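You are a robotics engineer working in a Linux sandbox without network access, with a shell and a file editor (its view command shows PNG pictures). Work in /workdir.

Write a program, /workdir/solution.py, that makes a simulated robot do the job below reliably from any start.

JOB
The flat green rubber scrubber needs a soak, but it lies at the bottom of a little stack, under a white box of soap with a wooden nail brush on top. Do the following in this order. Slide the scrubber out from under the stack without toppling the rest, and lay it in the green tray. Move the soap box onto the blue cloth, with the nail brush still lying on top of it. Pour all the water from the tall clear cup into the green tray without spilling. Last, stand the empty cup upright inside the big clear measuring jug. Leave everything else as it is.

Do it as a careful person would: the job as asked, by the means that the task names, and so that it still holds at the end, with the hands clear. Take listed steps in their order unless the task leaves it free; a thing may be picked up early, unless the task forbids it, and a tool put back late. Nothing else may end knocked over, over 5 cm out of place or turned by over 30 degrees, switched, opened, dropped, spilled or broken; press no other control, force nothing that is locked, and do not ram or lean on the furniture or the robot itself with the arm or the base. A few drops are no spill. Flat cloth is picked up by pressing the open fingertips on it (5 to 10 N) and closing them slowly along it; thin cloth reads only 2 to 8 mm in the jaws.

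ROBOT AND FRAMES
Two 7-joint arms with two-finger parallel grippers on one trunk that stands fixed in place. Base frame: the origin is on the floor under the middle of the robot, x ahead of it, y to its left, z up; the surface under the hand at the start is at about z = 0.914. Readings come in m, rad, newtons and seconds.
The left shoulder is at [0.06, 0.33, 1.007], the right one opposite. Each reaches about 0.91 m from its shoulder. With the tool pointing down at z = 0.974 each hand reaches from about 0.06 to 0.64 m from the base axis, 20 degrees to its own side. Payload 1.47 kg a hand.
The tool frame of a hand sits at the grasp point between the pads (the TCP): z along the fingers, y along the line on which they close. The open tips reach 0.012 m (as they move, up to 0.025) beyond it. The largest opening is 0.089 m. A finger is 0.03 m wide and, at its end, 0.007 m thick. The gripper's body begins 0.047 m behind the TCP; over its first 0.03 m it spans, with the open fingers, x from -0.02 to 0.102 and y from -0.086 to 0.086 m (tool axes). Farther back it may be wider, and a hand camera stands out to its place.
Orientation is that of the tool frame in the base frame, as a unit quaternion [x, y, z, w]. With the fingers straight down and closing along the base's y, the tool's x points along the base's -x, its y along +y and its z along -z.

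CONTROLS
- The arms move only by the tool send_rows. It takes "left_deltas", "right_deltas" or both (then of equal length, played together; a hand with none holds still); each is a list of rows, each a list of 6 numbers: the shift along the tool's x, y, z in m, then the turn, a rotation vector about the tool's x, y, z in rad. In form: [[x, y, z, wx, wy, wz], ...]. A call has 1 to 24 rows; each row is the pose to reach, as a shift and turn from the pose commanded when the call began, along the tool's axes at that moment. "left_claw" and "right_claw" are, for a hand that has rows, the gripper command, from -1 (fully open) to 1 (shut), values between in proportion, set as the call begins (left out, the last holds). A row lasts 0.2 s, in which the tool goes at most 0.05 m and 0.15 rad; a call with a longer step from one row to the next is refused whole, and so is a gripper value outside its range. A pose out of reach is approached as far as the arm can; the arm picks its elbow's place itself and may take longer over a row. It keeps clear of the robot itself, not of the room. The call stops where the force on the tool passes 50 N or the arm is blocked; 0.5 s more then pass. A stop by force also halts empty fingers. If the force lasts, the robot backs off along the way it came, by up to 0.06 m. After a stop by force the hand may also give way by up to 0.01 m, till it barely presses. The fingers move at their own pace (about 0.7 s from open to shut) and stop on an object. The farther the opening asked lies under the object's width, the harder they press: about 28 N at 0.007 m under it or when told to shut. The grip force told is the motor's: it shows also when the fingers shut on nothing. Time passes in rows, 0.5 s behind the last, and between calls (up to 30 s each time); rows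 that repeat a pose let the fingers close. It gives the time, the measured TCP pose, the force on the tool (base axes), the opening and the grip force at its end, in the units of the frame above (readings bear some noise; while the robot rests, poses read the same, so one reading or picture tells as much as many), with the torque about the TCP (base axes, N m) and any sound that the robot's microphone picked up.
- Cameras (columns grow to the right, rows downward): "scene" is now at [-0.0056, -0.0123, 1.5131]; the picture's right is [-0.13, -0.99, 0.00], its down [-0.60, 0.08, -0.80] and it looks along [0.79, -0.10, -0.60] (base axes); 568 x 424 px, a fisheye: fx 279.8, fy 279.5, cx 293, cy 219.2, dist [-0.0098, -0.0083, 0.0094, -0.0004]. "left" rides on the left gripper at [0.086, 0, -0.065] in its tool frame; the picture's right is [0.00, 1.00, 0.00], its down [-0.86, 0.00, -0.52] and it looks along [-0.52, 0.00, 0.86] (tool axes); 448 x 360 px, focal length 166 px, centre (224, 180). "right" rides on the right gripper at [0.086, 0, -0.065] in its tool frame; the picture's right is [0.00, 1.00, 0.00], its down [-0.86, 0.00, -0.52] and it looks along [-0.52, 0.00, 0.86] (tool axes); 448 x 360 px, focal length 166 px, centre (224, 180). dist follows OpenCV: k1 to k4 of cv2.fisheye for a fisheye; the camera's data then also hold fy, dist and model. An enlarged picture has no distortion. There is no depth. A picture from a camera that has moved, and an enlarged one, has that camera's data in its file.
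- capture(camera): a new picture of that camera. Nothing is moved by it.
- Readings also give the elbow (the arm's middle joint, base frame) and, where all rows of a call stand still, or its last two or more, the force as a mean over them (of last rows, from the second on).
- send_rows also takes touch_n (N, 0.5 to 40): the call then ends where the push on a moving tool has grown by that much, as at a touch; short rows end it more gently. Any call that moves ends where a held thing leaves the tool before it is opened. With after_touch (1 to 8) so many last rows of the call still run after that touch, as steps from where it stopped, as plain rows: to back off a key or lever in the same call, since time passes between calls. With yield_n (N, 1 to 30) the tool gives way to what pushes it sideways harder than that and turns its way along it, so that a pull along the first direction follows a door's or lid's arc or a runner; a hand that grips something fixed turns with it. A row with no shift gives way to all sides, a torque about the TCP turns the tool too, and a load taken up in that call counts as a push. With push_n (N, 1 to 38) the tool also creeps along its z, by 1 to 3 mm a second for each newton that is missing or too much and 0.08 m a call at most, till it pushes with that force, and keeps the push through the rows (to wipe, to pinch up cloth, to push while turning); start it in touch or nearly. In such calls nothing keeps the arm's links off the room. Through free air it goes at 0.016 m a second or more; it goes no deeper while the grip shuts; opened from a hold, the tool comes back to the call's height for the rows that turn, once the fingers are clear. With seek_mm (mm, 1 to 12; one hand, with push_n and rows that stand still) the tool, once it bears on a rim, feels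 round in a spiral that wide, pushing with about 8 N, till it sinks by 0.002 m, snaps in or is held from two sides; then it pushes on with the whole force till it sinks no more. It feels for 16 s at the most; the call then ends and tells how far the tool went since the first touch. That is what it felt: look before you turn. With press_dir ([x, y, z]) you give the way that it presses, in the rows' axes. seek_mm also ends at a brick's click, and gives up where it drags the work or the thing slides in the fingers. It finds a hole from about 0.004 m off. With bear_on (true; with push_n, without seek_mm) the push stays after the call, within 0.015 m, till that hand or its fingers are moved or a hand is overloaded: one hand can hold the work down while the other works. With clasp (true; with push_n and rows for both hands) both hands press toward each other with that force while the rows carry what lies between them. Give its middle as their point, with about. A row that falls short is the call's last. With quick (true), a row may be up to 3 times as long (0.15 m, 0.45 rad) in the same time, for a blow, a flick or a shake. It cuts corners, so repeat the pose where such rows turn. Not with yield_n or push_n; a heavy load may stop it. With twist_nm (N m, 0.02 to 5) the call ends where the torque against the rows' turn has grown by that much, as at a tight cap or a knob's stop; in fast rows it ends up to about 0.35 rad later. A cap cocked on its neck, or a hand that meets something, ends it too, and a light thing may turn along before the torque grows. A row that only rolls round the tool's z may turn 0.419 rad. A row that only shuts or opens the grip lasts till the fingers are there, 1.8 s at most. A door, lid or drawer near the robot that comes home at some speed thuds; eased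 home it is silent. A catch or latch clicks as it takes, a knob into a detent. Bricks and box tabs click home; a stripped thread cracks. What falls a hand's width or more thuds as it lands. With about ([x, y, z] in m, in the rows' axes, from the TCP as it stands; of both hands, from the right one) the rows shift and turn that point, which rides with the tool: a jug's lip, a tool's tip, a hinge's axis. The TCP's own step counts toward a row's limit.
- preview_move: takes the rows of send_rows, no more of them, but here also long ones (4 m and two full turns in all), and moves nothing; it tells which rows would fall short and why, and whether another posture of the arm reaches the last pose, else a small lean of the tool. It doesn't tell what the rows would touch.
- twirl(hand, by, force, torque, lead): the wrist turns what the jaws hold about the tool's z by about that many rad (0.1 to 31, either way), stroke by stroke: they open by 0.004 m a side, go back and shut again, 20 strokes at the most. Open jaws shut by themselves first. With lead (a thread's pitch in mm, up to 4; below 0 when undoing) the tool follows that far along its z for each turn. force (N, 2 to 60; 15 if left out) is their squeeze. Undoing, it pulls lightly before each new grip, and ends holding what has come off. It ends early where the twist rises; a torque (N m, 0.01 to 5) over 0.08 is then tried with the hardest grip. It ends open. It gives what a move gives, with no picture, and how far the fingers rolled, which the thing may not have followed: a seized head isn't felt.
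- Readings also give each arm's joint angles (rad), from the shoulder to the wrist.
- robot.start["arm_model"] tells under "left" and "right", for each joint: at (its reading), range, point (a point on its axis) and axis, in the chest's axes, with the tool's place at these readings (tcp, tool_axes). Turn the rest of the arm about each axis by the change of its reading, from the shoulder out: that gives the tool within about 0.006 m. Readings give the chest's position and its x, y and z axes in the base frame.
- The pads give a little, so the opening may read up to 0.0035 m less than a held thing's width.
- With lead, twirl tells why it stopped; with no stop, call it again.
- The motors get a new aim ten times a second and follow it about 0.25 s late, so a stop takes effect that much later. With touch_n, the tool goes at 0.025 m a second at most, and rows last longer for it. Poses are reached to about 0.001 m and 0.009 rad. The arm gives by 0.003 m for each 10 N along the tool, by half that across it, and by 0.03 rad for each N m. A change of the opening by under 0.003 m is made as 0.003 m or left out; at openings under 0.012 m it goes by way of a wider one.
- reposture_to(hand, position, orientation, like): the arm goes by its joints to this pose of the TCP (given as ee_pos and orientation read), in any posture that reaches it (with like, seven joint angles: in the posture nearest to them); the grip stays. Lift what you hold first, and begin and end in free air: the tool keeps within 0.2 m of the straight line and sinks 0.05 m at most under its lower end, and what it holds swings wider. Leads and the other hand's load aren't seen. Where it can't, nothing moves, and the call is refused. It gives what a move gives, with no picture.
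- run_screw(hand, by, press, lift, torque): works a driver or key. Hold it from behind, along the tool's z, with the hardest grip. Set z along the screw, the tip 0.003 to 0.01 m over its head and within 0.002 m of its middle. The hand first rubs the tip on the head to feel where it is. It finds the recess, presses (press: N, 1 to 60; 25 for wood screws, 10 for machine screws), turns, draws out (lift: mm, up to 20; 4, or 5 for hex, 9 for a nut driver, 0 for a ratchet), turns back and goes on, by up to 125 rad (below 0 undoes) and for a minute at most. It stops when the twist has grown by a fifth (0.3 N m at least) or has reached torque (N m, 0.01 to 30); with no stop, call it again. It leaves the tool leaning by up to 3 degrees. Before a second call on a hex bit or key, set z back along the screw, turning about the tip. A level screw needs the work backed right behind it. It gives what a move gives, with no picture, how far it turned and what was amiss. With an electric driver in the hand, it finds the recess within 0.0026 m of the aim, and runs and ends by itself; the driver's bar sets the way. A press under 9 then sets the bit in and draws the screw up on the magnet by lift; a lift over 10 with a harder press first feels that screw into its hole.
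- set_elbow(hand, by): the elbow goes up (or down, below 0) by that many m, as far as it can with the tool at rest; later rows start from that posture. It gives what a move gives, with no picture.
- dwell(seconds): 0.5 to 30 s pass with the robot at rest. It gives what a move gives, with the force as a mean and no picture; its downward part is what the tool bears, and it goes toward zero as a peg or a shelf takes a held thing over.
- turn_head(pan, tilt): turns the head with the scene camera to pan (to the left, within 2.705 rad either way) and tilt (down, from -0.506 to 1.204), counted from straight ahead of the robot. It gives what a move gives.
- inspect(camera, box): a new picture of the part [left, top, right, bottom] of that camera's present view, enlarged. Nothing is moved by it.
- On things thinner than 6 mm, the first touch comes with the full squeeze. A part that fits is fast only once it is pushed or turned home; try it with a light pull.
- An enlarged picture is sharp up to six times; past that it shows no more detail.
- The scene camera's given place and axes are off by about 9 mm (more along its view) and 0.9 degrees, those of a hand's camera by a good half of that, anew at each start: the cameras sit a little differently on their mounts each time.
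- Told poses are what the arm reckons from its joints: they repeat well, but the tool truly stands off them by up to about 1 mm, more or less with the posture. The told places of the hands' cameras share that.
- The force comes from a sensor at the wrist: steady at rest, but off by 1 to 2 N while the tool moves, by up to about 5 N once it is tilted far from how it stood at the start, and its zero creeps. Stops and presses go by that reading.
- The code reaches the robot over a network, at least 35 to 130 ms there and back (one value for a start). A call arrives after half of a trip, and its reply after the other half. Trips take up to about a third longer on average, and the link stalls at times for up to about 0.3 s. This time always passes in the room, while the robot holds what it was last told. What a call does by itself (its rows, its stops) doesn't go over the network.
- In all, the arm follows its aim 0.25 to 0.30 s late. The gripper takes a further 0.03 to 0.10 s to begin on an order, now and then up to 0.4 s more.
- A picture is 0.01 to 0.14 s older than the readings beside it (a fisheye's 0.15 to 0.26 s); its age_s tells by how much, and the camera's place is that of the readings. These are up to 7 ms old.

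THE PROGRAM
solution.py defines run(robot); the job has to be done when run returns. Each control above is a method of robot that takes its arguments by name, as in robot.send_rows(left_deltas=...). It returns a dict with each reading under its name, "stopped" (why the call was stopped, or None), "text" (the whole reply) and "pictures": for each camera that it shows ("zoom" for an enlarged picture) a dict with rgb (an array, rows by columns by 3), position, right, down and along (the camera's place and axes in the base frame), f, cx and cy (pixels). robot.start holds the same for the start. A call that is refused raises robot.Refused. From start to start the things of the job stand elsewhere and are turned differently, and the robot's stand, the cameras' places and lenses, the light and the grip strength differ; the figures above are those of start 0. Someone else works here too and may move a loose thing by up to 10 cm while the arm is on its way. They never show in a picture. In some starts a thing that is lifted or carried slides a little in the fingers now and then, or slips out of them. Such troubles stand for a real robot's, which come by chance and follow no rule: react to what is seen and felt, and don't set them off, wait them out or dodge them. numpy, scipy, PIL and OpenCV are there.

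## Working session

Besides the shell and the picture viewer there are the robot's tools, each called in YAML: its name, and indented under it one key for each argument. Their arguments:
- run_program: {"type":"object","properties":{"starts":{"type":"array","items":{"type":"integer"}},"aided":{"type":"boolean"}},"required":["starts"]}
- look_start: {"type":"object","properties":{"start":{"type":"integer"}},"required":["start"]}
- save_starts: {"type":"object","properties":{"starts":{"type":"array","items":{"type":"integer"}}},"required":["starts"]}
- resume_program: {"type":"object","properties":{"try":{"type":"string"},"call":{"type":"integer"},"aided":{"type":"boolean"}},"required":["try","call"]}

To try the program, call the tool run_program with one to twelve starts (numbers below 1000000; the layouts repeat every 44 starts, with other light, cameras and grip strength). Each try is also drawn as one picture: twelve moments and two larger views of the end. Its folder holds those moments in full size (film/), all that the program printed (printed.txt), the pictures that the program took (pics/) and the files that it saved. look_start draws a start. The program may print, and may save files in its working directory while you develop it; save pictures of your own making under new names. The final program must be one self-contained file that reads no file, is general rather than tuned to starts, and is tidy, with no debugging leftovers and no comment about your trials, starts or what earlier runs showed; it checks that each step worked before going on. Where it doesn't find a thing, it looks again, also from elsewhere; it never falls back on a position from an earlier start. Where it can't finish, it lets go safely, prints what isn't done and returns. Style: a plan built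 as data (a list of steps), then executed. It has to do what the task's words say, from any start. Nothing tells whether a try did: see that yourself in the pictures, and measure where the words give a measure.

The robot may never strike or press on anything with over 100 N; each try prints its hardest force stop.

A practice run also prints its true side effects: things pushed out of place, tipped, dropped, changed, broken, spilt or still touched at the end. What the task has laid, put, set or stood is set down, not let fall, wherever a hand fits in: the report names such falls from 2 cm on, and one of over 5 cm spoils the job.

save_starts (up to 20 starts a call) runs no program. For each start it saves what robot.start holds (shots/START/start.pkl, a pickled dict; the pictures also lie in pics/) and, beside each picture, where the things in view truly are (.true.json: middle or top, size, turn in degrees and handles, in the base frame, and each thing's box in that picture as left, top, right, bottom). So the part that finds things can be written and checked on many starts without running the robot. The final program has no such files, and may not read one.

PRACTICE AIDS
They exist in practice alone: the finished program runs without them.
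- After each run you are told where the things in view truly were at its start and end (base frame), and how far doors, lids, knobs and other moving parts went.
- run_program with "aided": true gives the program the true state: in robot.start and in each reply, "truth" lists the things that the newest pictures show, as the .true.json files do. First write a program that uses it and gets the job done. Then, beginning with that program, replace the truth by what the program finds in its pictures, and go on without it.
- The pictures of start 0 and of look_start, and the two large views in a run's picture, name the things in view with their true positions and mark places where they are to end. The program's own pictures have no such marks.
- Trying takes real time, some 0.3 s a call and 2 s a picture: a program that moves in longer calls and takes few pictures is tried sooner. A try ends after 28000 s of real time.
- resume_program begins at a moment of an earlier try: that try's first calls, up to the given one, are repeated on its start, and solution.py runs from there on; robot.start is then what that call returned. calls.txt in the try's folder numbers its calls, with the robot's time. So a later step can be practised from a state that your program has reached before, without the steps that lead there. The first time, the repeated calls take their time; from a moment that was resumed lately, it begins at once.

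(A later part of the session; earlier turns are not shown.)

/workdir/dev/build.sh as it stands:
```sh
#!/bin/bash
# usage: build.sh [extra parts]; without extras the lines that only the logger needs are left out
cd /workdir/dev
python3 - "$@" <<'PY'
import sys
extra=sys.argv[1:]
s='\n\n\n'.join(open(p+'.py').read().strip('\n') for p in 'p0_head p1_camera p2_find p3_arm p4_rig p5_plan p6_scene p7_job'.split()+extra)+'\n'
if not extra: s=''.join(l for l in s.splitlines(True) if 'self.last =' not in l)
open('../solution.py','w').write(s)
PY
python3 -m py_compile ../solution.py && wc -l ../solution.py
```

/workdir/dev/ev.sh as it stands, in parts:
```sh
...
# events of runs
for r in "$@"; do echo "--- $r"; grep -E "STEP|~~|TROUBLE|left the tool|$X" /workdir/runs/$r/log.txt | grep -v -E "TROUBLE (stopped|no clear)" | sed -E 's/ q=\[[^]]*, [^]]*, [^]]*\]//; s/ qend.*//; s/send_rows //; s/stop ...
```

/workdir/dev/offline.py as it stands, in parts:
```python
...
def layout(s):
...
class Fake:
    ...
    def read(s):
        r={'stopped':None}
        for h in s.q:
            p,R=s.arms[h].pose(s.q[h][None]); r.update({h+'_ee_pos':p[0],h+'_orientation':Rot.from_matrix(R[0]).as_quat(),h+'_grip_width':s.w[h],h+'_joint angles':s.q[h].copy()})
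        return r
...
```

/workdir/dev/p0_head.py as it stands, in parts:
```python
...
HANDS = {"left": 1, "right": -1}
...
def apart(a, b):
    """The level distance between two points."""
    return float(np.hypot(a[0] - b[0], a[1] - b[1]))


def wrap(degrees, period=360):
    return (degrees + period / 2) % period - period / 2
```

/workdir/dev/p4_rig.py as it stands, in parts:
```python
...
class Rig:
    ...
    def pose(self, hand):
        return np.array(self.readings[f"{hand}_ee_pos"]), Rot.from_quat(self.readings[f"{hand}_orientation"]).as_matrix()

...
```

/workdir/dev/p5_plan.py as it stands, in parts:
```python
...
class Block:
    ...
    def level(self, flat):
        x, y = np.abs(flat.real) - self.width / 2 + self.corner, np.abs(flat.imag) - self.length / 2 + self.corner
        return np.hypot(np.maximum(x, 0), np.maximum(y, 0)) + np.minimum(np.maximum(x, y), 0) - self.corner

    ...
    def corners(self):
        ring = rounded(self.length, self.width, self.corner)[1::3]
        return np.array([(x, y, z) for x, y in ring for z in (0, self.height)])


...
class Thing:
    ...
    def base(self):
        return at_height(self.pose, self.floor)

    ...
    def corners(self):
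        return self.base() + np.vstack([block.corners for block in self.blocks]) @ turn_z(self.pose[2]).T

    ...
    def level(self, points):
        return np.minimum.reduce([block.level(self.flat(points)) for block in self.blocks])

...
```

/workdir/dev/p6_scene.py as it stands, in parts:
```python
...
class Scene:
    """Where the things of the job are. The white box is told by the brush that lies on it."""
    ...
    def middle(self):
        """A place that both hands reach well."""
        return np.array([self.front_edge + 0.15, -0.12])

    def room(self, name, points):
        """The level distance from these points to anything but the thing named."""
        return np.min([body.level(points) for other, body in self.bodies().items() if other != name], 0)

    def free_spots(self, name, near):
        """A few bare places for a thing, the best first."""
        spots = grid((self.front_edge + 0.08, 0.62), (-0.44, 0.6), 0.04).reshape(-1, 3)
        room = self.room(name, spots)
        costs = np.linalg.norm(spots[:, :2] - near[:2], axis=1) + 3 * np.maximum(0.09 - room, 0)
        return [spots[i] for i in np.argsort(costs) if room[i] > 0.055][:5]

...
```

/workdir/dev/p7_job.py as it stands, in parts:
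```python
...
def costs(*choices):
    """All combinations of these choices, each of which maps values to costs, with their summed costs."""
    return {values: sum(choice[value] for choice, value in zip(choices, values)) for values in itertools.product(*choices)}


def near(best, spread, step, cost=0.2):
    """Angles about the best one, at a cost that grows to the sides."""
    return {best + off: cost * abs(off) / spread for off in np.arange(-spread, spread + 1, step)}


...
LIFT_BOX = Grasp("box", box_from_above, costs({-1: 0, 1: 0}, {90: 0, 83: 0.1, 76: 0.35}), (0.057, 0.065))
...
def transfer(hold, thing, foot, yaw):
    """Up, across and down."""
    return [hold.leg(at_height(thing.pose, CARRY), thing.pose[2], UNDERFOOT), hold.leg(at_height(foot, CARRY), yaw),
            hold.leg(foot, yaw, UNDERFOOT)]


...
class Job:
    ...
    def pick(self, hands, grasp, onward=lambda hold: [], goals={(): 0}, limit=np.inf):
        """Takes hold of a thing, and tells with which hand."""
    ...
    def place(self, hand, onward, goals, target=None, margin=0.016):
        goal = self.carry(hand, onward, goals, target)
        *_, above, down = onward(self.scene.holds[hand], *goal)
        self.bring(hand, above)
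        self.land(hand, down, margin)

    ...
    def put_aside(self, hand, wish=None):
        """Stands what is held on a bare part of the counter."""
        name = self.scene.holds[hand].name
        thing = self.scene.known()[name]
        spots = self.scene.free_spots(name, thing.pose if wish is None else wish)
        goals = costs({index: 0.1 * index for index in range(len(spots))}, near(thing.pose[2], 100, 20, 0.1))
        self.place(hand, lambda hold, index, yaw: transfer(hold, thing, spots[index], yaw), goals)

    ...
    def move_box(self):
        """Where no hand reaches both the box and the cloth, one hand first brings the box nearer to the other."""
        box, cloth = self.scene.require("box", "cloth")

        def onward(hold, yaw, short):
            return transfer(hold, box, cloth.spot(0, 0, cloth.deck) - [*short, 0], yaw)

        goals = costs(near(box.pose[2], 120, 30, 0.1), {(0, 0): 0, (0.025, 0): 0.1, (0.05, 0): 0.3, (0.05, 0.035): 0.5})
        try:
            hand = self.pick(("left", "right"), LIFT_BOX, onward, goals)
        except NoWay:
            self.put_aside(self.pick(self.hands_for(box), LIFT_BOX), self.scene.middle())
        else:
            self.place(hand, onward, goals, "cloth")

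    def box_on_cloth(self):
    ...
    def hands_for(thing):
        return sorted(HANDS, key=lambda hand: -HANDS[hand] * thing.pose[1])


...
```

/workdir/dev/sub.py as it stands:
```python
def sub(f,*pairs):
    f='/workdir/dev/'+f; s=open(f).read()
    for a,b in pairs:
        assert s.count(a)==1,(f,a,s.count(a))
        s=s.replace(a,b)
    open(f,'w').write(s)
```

```bash
cd /workdir/dev && python3 - <<'PY'
from sub import sub
sub('p6_scene.py',('''    def free_spots(self, name, near):''','''    def free_spots(self, name, near, count=5):'''),("if room[i] > 0.055][:5]","if room[i] > 0.055][:count]"))
sub('p7_job.py',
('''        """Where no hand reaches both the box and the cloth, one hand first brings the box nearer to the other."""
        box, cloth''','''        box, cloth'''),
('''        goals = costs(near(box.pose[2], 120, 30, 0.1), {(0, 0): 0, (0.025, 0): 0.1, (0.05, 0): 0.3, (0.05, 0.035): 0.5})
''','''        shorts = {(0, 0): 0, (0.025, 0): 0.1, (0.05, 0): 0.3, (0.05, 0.035): 0.5, (0.055, -0.04): 0.6}
        goals = costs(near(box.pose[2], 120, 30, 0.1), shorts)
'''),
('''            self.put_aside(self.pick(self.hands_for(box), LIFT_BOX), self.scene.middle())
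        else:
            self.place(hand, onward, goals, "cloth")
''','''            self.pass_box(box, self.hands_for(cloth)[0])
        else:
            self.place(hand, onward, goals, "cloth")

    def pass_box(self, box, taker):
        """Where no hand reaches both the box and the cloth, the box is first stood near the taker's arm and end-on to it."""
        spots = self.scene.free_spots("box", np.array([self.scene.front_edge + 0.08, 0]), 12)
        yaws = near(box.pose[2] + wrap(45 * HANDS[taker] - box.pose[2], 180), 40, 20, 0.3)
        goals = costs({index: 10 * apart(spot, self.rig.arms[taker].shoulder) for index, spot in enumerate(spots)}, yaws)

        def onward(hold, index, yaw):
            return transfer(hold, box, spots[index], yaw)

        self.place(self.pick(self.hands_for(box), LIFT_BOX, onward, goals), onward, goals)
'''))
PY
cat > lay.py <<'PY'
import sys; sys.argv=sys.argv[:1]
exec(open('/workdir/dev/offline.py').read().split("if __name__")[0])
S=Scene(None).things; R=[]
for s in [0,2,3,4,5]+list(range(8,36)):
    o,socks=layout(s)
    for k in o: S[k].pose=o[k]
    R.append((s,S['tray'].level(S['box'].corners()).min(),S['tray'].level(S['cup'].base())-.036,S['box'].level(S['jug'].base())-.06,S['tray'].corners()[:,0].min()-o['box'][0]))
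R=np.array(R)
for i,n in enumerate(('tray-box','tray-cup','box-jug','trayfront'),1): print(n,[(int(r[0]),round(r[i],3)) for r in R[np.argsort(R[:,i])][:6]])
PY
python3 lay.py | sed 's/np.float..//g'; cd ..; export OMP_NUM_THREADS=1 OPENBLAS_NUM_THREADS=1; (python3 dev/stress.py 0,13 > tmp/s1.txt 2>&1 & python3 dev/stress.py 122,124 > tmp/s2.txt 2>&1; wait); cat tmp/s1.txt tmp/s2.txt | sed "s/[{}',]//g; s/ 0.0\]/]/g"; for s in 0 13 122; do echo "--- $s"; grep -v "^Not done" tmp/stress$s.txt | sed -E 's/Job.reach_for.<locals>.route_for//; s/np.float..//g' | awk '!seen[$0]++' | cut -c1-150 | sed -n 4,10p; done
```

```text
tray-box [(33, (0.028)), (24, (0.033)), (26, (0.057)), (31, (0.064)), (28, (0.072)), (29, (0.076))]
tray-cup [(3, (0.037)), (8, (0.04)), (9, (0.042)), (30, (0.046)), (35, (0.047)), (10, (0.061))]
box-jug [(19, (0.004)), (30, (0.039)), (18, (0.052)), (35, (0.058)), (34, (0.076)), (27, (0.086))]
trayfront [(20, (-0.219)), (22, (-0.216)), (12, (-0.213)), (26, (-0.212)), (27, (-0.209)), (19, (-0.207))]
0 OK   maxc 5.2 41s box: [0.56 -0.16] tray: [0.46 -0.0 -87.03] cup: [0.57 0.51] jug: [0.51 -0.32]
13 OK   maxc 6.1 34s box: [0.56 -0.2] tray: [0.44 0.17 -0.38] cup: [0.46 0.4] jug: [0.57 -0.39]
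122 OK  drag maxc 5.0 40s box: [0.56 -0.2] tray: [0.5 -0.04 -75.1] cup: [0.53 0.32] jug: [0.47 -0.35]
124 OK   maxc 5.3 38s box: [0.56 -0.2] tray: [0.53 0.22 44.65] cup: [0.54 0.47] jug: [0.45 -0.36]
--- 0
   FAIL left  leg 1 {'reach': '0.17/0.002', 'stretch': '0.50/0.153'}
   FAIL right  leg 4 {'reach': '0.00/-0.025', 'range': '0.82/0.732', 'stretch': '0.52/0.309', 'pace': '0.89/0.326', 'tray': '0.92/0.031', 'cloth': '1.
   right reach_fo [[1, 90], [3, 45.0]] c=5.18 762/1800 8.9s {'box': 0.004, 'handle': 0.014}
   right pass_box [3, 45.0] c=4.44 30/60 0.3s {'handle': 0.017}
   left  reach_fo [[-1, 76], [75.0, [0.05, 0]]] c=1.24 41/1350 6.1s {'box': 0.006}
   left  reach_fo [[-60.0, 14], [0.0, 1]] c=0.57 492/1980 10.9s {'cup': 0.015}
   right reach_fo [[-30.0, 90], [-40.0241921953417]] c=0.14 482/525 2.2s {}
--- 13
   FAIL left  leg 1 {'reach': '0.00/-0.025', 'stretch': '0.50/0.124', 'box': '0.97/0.040'}
   FAIL right  leg 4 {'reach': '0.00/-0.002', 'range': '0.83/0.706', 'stretch': '0.49/0.277', 'pace': '0.92/0.311', 'handle': '0.33/0.015'}
   right reach_fo [[1, 90], [2, 45.0]] c=6.13 1795/1800 8.2s {'box': 0.004, 'handle': 0.015}
   right pass_box [2, 45.0] c=5.39 60/60 0.2s {'handle': 0.018}
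   left  reach_fo [[-1, 76], [75.0, [0.055, -0.04]]] c=1.59 15/1350 3.7s {'box': 0.006}
   left  reach_fo [[60.0, 20], [0.0, 1]] c=0.59 445/1980 7.7s {'cup': 0.012}
   right reach_fo [[0.0, 82], [-80.03420202199906]] c=0.37 229/525 2.1s {}
--- 122
   right reach_fo [[-1, 80.0], [0.0]] c=1.33 178/210 0.9s {'handle': -0.002}
   FAIL left  leg 1 {'reach': '0.00/-0.025', 'stretch': '0.50/0.124', 'box': '0.97/0.040'}
   FAIL right  leg 4 {'reach': '0.00/-0.002', 'range': '0.83/0.706', 'stretch': '0.49/0.277', 'pace': '0.92/0.311', 'scrubber': '1.00/0.100', 'tray': 
   right reach_fo [[1, 90], [6, 45.0]] c=5.03 875/1800 10.1s {'box': 0.004, 'handle': 0.02}
   right pass_box [6, 45.0] c=4.31 35/60 0.2s {'handle': 0.022}
   left  reach_fo [[-1, 76], [75.0, [0.055, -0.04]]] c=1.60 17/1350 6.9s {'box': 0.006, 'cup': 0.026}
   left  reach_fo [[40.0, 14], [0.0, 1]] c=0.57 362/1980 8.0s {'cup': 0.015}
```

```bash
cd /workdir/dev && ./build.sh log
```

```text
1770 ../solution.py
```

run_program:
  starts: [74,79,62,65]
  aided: true

```text
start 74: the program ran to its end; ended at 495 s after 281 calls; force stops 0; side effects: none; picture: runs/040_start74/film.png
truly, at the start (base frame, m): silicone scrubber middle [0.5, -0.199, 0.921], turned -90.0 degrees; peg tray top [0.441, 0.054, 0.918], turned 24.0 degrees; soap box middle [0.509, -0.205, 0.944], turned -90.0 degrees; face cloth middle [0.731, 0.028, 0.917], its own corners [[0.596, 0.166, 0.918], [0.593, -0.096, 0.917], [0.858, -0.104, 0.916], [0.862, 0.159, 0.919]], 100% lying open; tall plastic cup middle [0.468, 0.237, 0.987], turned -45.0 degrees; peg tray middle [0.441, 0.054, 0.934], turned 24.0 degrees; jug top [0.447, -0.344, 0.918], turned 0.0 degrees; nail brush middle [0.509, -0.205, 0.978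], turned -90.0 degrees; measuring jug middle [0.462, -0.344, 0.986], turned 0.0 degrees; striped sport socks middle [0.66, -0.2, 0.941]
truly, at the end (base frame, m): silicone scrubber middle [0.442, 0.054, 0.925], turned -91.0 degrees; peg tray top [0.441, 0.054, 0.918], turned 24.0 degrees; soap box middle [0.684, 0.026, 0.936], turned 12.0 degrees; face cloth middle [0.731, 0.028, 0.917], its own corners [[0.596, 0.166, 0.918], [0.593, -0.096, 0.917], [0.858, -0.104, 0.916], [0.862, 0.159, 0.919]], 100% lying open; tall plastic cup middle [0.447, -0.343, 0.991], turned -102.0 degrees; peg tray middle [0.441, 0.054, 0.934], turned 24.0 degrees; jug top [0.447, -0.344, 0.918], turned 1.0 degrees; measuring jug middle [0.462, -0.344, 0.986], turned 1.0 degrees; worn sponge middle [0.624, -0.555, 0.925]; striped sport socks middle [0.65, -0.32, 0.941]; sponge middle [0.66, 0.35, 0.93]; sink stopper middle [0.62, 0.23, 0.928], turned -90.0 degrees; striped sport socks middle [0.66, -0.2, 0.941]; powder scoop middle [0.77, -0.5, 0.935], turned -10.0 degrees; scrubbing brush middle [0.79, 0.333, 0.956], turned -82.0 degrees
truly, parts that move: tumble dryer water tank slides from 0 (shut) to 200 (open) mm: 0 at the start, 0 to 0 on the way, 0 at the end; top drawer slides from 0 (shut) to 420 (open) mm: 0 at the start, 0 to 0 on the way, 0 at the end; kitchen scale tare button slides from 0 (shut) to 2 (open) mm: -0 at the start, -0 to -0 on the way, -0 at the end; tumble dryer program dial turns from 0 (shut) to 315 (open) degrees: 0 at the start, 0 to 0 on the way, 0 at the end; tumble dryer start button slides from 0 (shut) to 2 (open) mm: -0 at the start, -0 to -0 on the way, -0 at the end; tumble dryer power button slides from 0 (shut) to 2 (open) mm: -0 at the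 start, -0 to -0 on the way, -0 at the end; spray bottle trigger turns from 0 (shut) to 20 (open) degrees: -0 at the start, -0 to -0 on the way, -0 at the end
The job is done.

start 79: the program ran to its end; ended at 491 s after 277 calls; force stops 0; side effects: none; picture: runs/040_start79/film.png
truly, at the start (base frame, m): silicone scrubber middle [0.5, -0.149, 0.921], turned -90.0 degrees; peg tray top [0.426, 0.26, 0.918], turned 129.0 degrees; soap box middle [0.509, -0.155, 0.944], turned -90.0 degrees; face cloth middle [0.731, 0.078, 0.917], its own corners [[0.596, 0.216, 0.918], [0.593, -0.046, 0.917], [0.858, -0.054, 0.916], [0.862, 0.209, 0.919]], 100% lying open; tall plastic cup middle [0.436, 0.461, 0.987], turned -138.0 degrees; peg tray middle [0.426, 0.26, 0.934], turned 129.0 degrees; jug top [0.49, -0.32, 0.918], turned -161.0 degrees; measuring jug middle [0.476, -0.325, 0.986], turned -161.0 degrees; nail brush middle [0.509, -0.155, 0.978], turned -90.0 degrees; striped sport socks middle [0.65, -0.27, 0.941]
truly, at the end (base frame, m): silicone scrubber middle [0.425, 0.26, 0.925], turned -30.0 degrees; peg tray top [0.426, 0.26, 0.918], turned 129.0 degrees; soap box middle [0.734, 0.077, 0.936], turned -17.0 degrees; face cloth middle [0.731, 0.078, 0.917], its own corners [[0.596, 0.216, 0.918], [0.593, -0.046, 0.917], [0.858, -0.054, 0.916], [0.862, 0.209, 0.919]], 100% lying open; tall plastic cup middle [0.493, -0.322, 0.991], turned 162.0 degrees; peg tray middle [0.426, 0.26, 0.934], turned 129.0 degrees; jug top [0.49, -0.321, 0.918], turned -161.0 degrees; measuring jug middle [0.477, -0.325, 0.986], turned -161.0 degrees; worn sponge middle [0.624, -0.505, 0.925]; sponge middle [0.66, 0.4, 0.93]; sink stopper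 middle [0.62, 0.28, 0.928], turned -90.0 degrees; striped sport socks middle [0.65, -0.27, 0.941]; powder scoop middle [0.77, -0.45, 0.935], turned -10.0 degrees; scrubbing brush middle [0.79, 0.383, 0.956], turned -82.0 degrees
truly, parts that move: tumble dryer program dial turns from 0 (shut) to 315 (open) degrees: 0 at the start, 0 to 0 on the way, 0 at the end; tumble dryer water tank slides from 0 (shut) to 200 (open) mm: 0 at the start, 0 to 0 on the way, 0 at the end; top drawer slides from 0 (shut) to 420 (open) mm: 0 at the start, 0 to 0 on the way, 0 at the end; kitchen scale tare button slides from 0 (shut) to 2 (open) mm: -0 at the start, -0 to -0 on the way, -0 at the end; tumble dryer power button slides from 0 (shut) to 2 (open) mm: -0 at the start, -0 to -0 on the way, -0 at the end; tumble dryer start button slides from 0 (shut) to 2 (open) mm: -0 at the start, -0 to -0 on the way, -0 at the end; spray bottle trigger turns from 0 (shut) to 20 (open) degrees: -0 at the start, -0 to -0 on the way, -0 at the end
The job is done.

start 62: the program ran to its end; ended at 551 s after 310 calls; force stops 0; side effects: none; picture: runs/040_start62/film.png
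truly, at the start (base frame, m): silicone scrubber middle [0.55, -0.149, 0.921], turned -90.0 degrees; peg tray top [0.432, 0.131, 0.918], turned 87.0 degrees; soap box middle [0.559, -0.155, 0.944], turned -90.0 degrees; face cloth middle [0.781, 0.078, 0.917], its own corners [[0.646, 0.216, 0.918], [0.643, -0.047, 0.917], [0.908, -0.054, 0.916], [0.912, 0.208, 0.919]], 100% lying open; tall plastic cup middle [0.46, 0.506, 0.987], turned -156.0 degrees; peg tray middle [0.432, 0.131, 0.934], turned 87.0 degrees; jug top [0.551, -0.314, 0.918], turned -139.0 degrees; nail brush middle [0.559, -0.155, 0.978], turned -90.0 degrees; measuring jug middle [0.54, -0.324, 0.986], turned -139.0 degrees; striped sport socks middle [0.71, -0.15, 0.941]; striped sport socks middle [0.7, -0.27, 0.941]
truly, at the end (base frame, m): silicone scrubber middle [0.431, 0.131, 0.925], turned -90.0 degrees; peg tray top [0.432, 0.131, 0.918], turned 87.0 degrees; soap box middle [0.735, 0.075, 0.936], turned -15.0 degrees; face cloth middle [0.781, 0.078, 0.917], its own corners [[0.646, 0.216, 0.918], [0.643, -0.047, 0.917], [0.908, -0.054, 0.916], [0.912, 0.208, 0.919]], 100% lying open; tall plastic cup middle [0.549, -0.314, 0.991], turned 129.0 degrees; peg tray middle [0.432, 0.131, 0.934], turned 87.0 degrees; jug top [0.551, -0.314, 0.918], turned -139.0 degrees; measuring jug middle [0.54, -0.324, 0.986], turned -139.0 degrees; worn sponge middle [0.674, -0.505, 0.925]; sponge middle [0.71, 0.4, 0.93]; sink stopper middle [0.67, 0.28, 0.928], turned -90.0 degrees; striped sport socks middle [0.7, -0.27, 0.941]
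truly, parts that move: tumble dryer program dial turns from 0 (shut) to 315 (open) degrees: 0 at the start, 0 to 0 on the way, 0 at the end; tumble dryer water tank slides from 0 (shut) to 200 (open) mm: 0 at the start, 0 to 0 on the way, 0 at the end; top drawer slides from 0 (shut) to 420 (open) mm: 0 at the start, 0 to 0 on the way, 0 at the end; kitchen scale tare button slides from 0 (shut) to 2 (open) mm: -0 at the start, -0 to -0 on the way, -0 at the end; middle drawer slides from 0 (shut) to 420 (open) mm: 0 at the start, 0 to 0 on the way, 0 at the end; tumble dryer start button slides from 0 (shut) to 2 (open) mm: -0 at the start, -0 to -0 on the way, -0 at the end; tumble dryer power button slides from 0 (shut) to 2 (open) mm: -0 at the start, -0 to -0 on the way, -0 at the end; spray bottle trigger turns from 0 (shut) to 20 (open) degrees: -0 at the start, -0 to -0 on the way, -0 at the end
The job is done.

start 65: the program ran to its end; ended at 481 s after 277 calls; force stops 0; side effects: none; picture: runs/040_start65/film.png
truly, at the start (base frame, m): silicone scrubber middle [0.5, -0.149, 0.921], turned -90.0 degrees; peg tray top [0.415, 0.179, 0.918], turned -95.0 degrees; soap box middle [0.509, -0.155, 0.944], turned -90.0 degrees; face cloth middle [0.731, 0.078, 0.917], its own corners [[0.596, 0.216, 0.918], [0.593, -0.047, 0.917], [0.858, -0.054, 0.916], [0.862, 0.208, 0.919]], 100% lying open; tall plastic cup middle [0.46, 0.495, 0.987], turned -20.0 degrees; peg tray middle [0.415, 0.179, 0.934], turned -95.0 degrees; jug top [0.467, -0.402, 0.918], turned -9.0 degrees; nail brush middle [0.509, -0.155, 0.978], turned -90.0 degrees; measuring jug middle [0.481, -0.404, 0.986], turned -9.0 degrees; striped sport socks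 middle [0.66, -0.15, 0.941]; striped sport socks middle [0.65, -0.27, 0.941]
truly, at the end (base frame, m): silicone scrubber middle [0.415, 0.178, 0.925], turned -92.0 degrees; peg tray top [0.415, 0.179, 0.918], turned -95.0 degrees; soap box middle [0.734, 0.076, 0.936], turned -18.0 degrees; face cloth middle [0.731, 0.078, 0.917], its own corners [[0.596, 0.216, 0.918], [0.593, -0.047, 0.917], [0.858, -0.054, 0.916], [0.862, 0.208, 0.919]], 100% lying open; tall plastic cup middle [0.468, -0.405, 0.991], turned -40.0 degrees; peg tray middle [0.415, 0.179, 0.934], turned -95.0 degrees; jug top [0.467, -0.405, 0.918], turned -10.0 degrees; measuring jug middle [0.481, -0.407, 0.986], turned -10.0 degrees; worn sponge middle [0.624, -0.505, 0.925]; sponge middle [0.66, 0.4, 0.93]; sink stopper middle [0.62, 0.28, 0.928], turned -90.0 degrees; striped sport socks middle [0.65, -0.27, 0.941]; powder scoop middle [0.77, -0.45, 0.935], turned -10.0 degrees; scrubbing brush middle [0.79, 0.383, 0.956], turned -82.0 degrees
truly, parts that move: tumble dryer program dial turns from 0 (shut) to 315 (open) degrees: 0 at the start, 0 to 0 on the way, 0 at the end; tumble dryer water tank slides from 0 (shut) to 200 (open) mm: 0 at the start, 0 to 0 on the way, 0 at the end; top drawer slides from 0 (shut) to 420 (open) mm: 0 at the start, 0 to 0 on the way, 0 at the end; kitchen scale tare button slides from 0 (shut) to 2 (open) mm: -0 at the start, -0 to -0 on the way, -0 at the end; spray bottle trigger turns from 0 (shut) to 20 (open) degrees: -0 at the start, -0 to -0 on the way, -0 at the end; washer start button slides from 0 (shut) to 3 (open) mm: -0 at the start, -0 to -0 on the way, -0 at the end
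The job is done.
```

```bash
cd /workdir; for r in 74 79 62 65; do echo "-- $r"; grep -E "~~|TROUBLE|NOT FOUND|find tray v\[[0-9]+, [0-9]+, [0-9]+\]|pass_box" runs/040_start$r/log.txt | sed -E 's/np.float..//g; s/ qend.*//; s/([0-9]\.[0-9]{3})[0-9]+/\1/g' | cut -c1-140 | uniq; done; grep -B2 -A8 "~~ truth scrubber" runs/040_start74/log.txt | head -14 | sed -E 's/ q=\[[^]]*, [^]]*, [^]]*\]//; s/ qend.*//; s/np.float..//g' | cut -c1-140; python3 dev/endview.py /tmp/m.png 040_start74 040_start79 040_start62 040_start65
```

```text
-- 74
  !! TROUBLE no clear way for the right hand
  ~~ truth scrubber [0.5, -0.199, 0.921, 0.0, 0.0] -> [0.426, -0.199, 0.926, -1.0, 8.0]
  ~~ truth scrubber [0.426, -0.199, 0.926, -1.0, 8.0] -> [0.427, -0.199, 0.921, 0.0, 0.0]
  !! TROUBLE no clear way for the left hand
  find tray v[75, 76] NOT FOUND [0.444, -0.067, 83.277] q=[(0.13), (0.09)] err [3.1, -120.9] -30.7 1.0s
  find tray v[75, 76, 77] ok [0.441, 0.055, -65.551] q=[(0.97)] err [0.1, 0.7] 0.4 0.9s
  find cup v[92, 93, 94, 95] NOT FOUND [0.636, -0.193, 0.0] q=[(0.31), (0.27)] err [189.4, 149.8] 0.0 2.0s
  find cup v[98, 99, 100, 101] NOT FOUND [0.773, 0.59, 0.0] q=[(0.31), (0.25)] err [326.2, 932.6] 0.0 2.6s
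-- 79
  find tray v[73, 74] NOT FOUND [0.446, 0.267, 59.583] q=[(0.33), (0.33)] err [19.9, 6.8] 20.6 1.1s
  find tray v[73, 74, 75] ok [0.426, 0.26, 39.487] q=[(0.92)] err [-0.3, 0.3] 0.5 1.3s
  find cup v[90, 91, 92, 93] NOT FOUND [0.698, 0.71, 0.0] q=[(0.23), (0.33)] err [205.4, 1031.6] 0.0 3.1s
  find cup v[96, 97, 98, 99] NOT FOUND [0.698, 0.709, 0.0] q=[(0.23), (0.33)] err [204.6, 1030.8] 0.0 2.3s
-- 62
  !! TROUBLE no clear way for the left hand
  !! TROUBLE no clear way for the right hand
  plan right pass_box [2, 45.0] c=6.32 60/60 0.4s {'handle': -0.0}
  find cup v[101, 102, 103, 104] NOT FOUND [0.634, -0.13, 0.0] q=[(0.35), (0.37)] err [85.4, 184.0] 0.0 2.3s
  find cup v[107, 108, 109, 110] NOT FOUND [0.634, -0.13, 0.0] q=[(0.35), (0.37)] err [85.4, 184.0] 0.0 2.2s
-- 65
  find tray v[73, 74] NOT FOUND [0.945, 0.255, -74.605] q=[(0.0), (0.28)] err [530.3, 75.7] -69.6 1.6s
  find tray v[73, 74, 75] ok [0.421, 0.181, -5.032] q=[(0.95)] err [6.4, 1.7] -0.0 0.7s
  find cup v[90, 91, 92, 93] NOT FOUND [0.825, 0.638, 0.0] q=[(0.3), (0.28)] err [357.2, 1043.0] 0.0 1.7s
  find cup v[96, 97, 98, 99] NOT FOUND [0.832, 0.648, 0.0] q=[(0.3), (0.27)] err [364.0, 1052.6] 0.0 3.3s
75 t=116.7 send_rows right 12r at [0.4706, -0.196, 0.9613] F[0.3, 0.0, 0.1] w=0.0 
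76 t=118.9 send_rows right 9r at [0.4709, -0.1957, 0.9545] F[0.3, -0.2, 1.0] w=0.0 stopped in row 8 (right hand): the force on the tool chan
  ~~ truth scrubber [0.5, -0.199, 0.921, 0.0, 0.0] -> [0.426, -0.199, 0.926, -1.0, 8.0]
77 t=124.3 send_rows right 24r at [0.3853, -0.1948, 0.9539] F[1.5, 0.2, 11.3] w=0.0 
  plan right withdraw [0.08, 0.6] c=0.11 9/9 0.1s {'handle': 0.032}
  ~~ truth scrubber [0.426, -0.199, 0.926, -1.0, 8.0] -> [0.427, -0.199, 0.921, 0.0, 0.0]
78 t=127.0 send_rows right 10r at [0.369, -0.1856, 1.0248] F[0.3, 0.1, -0.1] w=0.0 
79 t=129.1 send_rows right 7r at [0.3687, -0.1853, 1.1664] F[0.5, 0.0, 0.0] w=0.0 
80 t=130.5 send_rows right 1r at [0.3688, -0.1854, 1.1665] F[0.5, 0.1, 0.0] w=0.0888 
82 t=134.4 reposture_to right 0r at [0.4494, -0.4408, 1.2201] F[0.5, 0.0, -0.1] w=0.0888 
  find scrubber v[33, 34] ok [0.428, -0.198, 0.365] q=[(0.98)] err [1.1, 1.0] 0.4 1.4s
86 t=138.7 send_rows left 4r at [0.546, -0.1742, 0.9579] F[0.0, -0.5, -1.1] w=0.0612 
87 t=142.2 send_rows left 24r at [0.5459, -0.1742, 0.9414] F[-0.2, -0.3, 0.5] w=0.0612 stopped in row 14 (left hand): the force on the tool 
88 t=143.2 send_rows left 1r at [0.5459, -0.1742, 0.9414] F[0.1, 0.0, 0.3] w=0.0776 
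```

View /tmp/m.png

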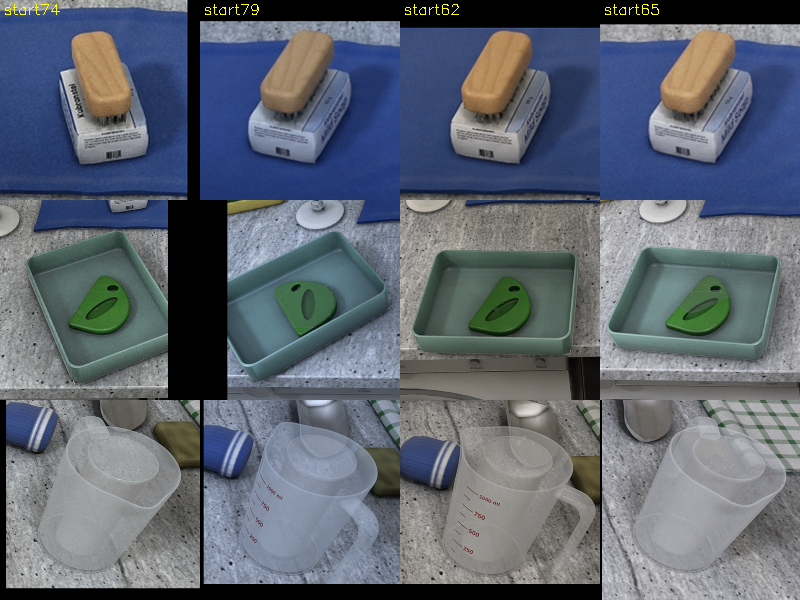

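```bash
cd /workdir/dev && cat build.sh && ./build.sh && awk 'length>140' ../solution.py; wc ../solution.py; grep -n "open(\|import \|pickle\|imwrite\|save" ../solution.py
```

```text
#!/bin/bash
# usage: build.sh [extra parts]; without extras the lines that only the logger needs are left out
cd /workdir/dev
python3 - "$@" <<'PY'
import sys
extra=sys.argv[1:]
s='\n\n\n'.join(open(p+'.py').read().strip('\n') for p in 'p0_head p1_camera p2_find p3_arm p4_rig p5_plan p6_scene p7_job'.split()+extra)+'\n'
if not extra: s=''.join(l for l in s.splitlines(True) if 'self.last =' not in l)
open('../solution.py','w').write(s)
PY
python3 -m py_compile ../solution.py && wc -l ../solution.py
1678 ../solution.py
 1678  9640 82708 ../solution.py
3:import copy
4:import itertools
5:from collections import Counter
6:from contextlib import suppress
7:from dataclasses import dataclass, replace
8:from functools import cached_property, partial
9:from typing import Callable
11:import cv2
12:import numpy as np
13:from scipy.spatial.distance import cdist
14:from scipy.spatial.transform import Rotation as Rot
1494:            self.draw_into_the_open(scrubber)
1498:    def draw_into_the_open(self, scrubber):
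```

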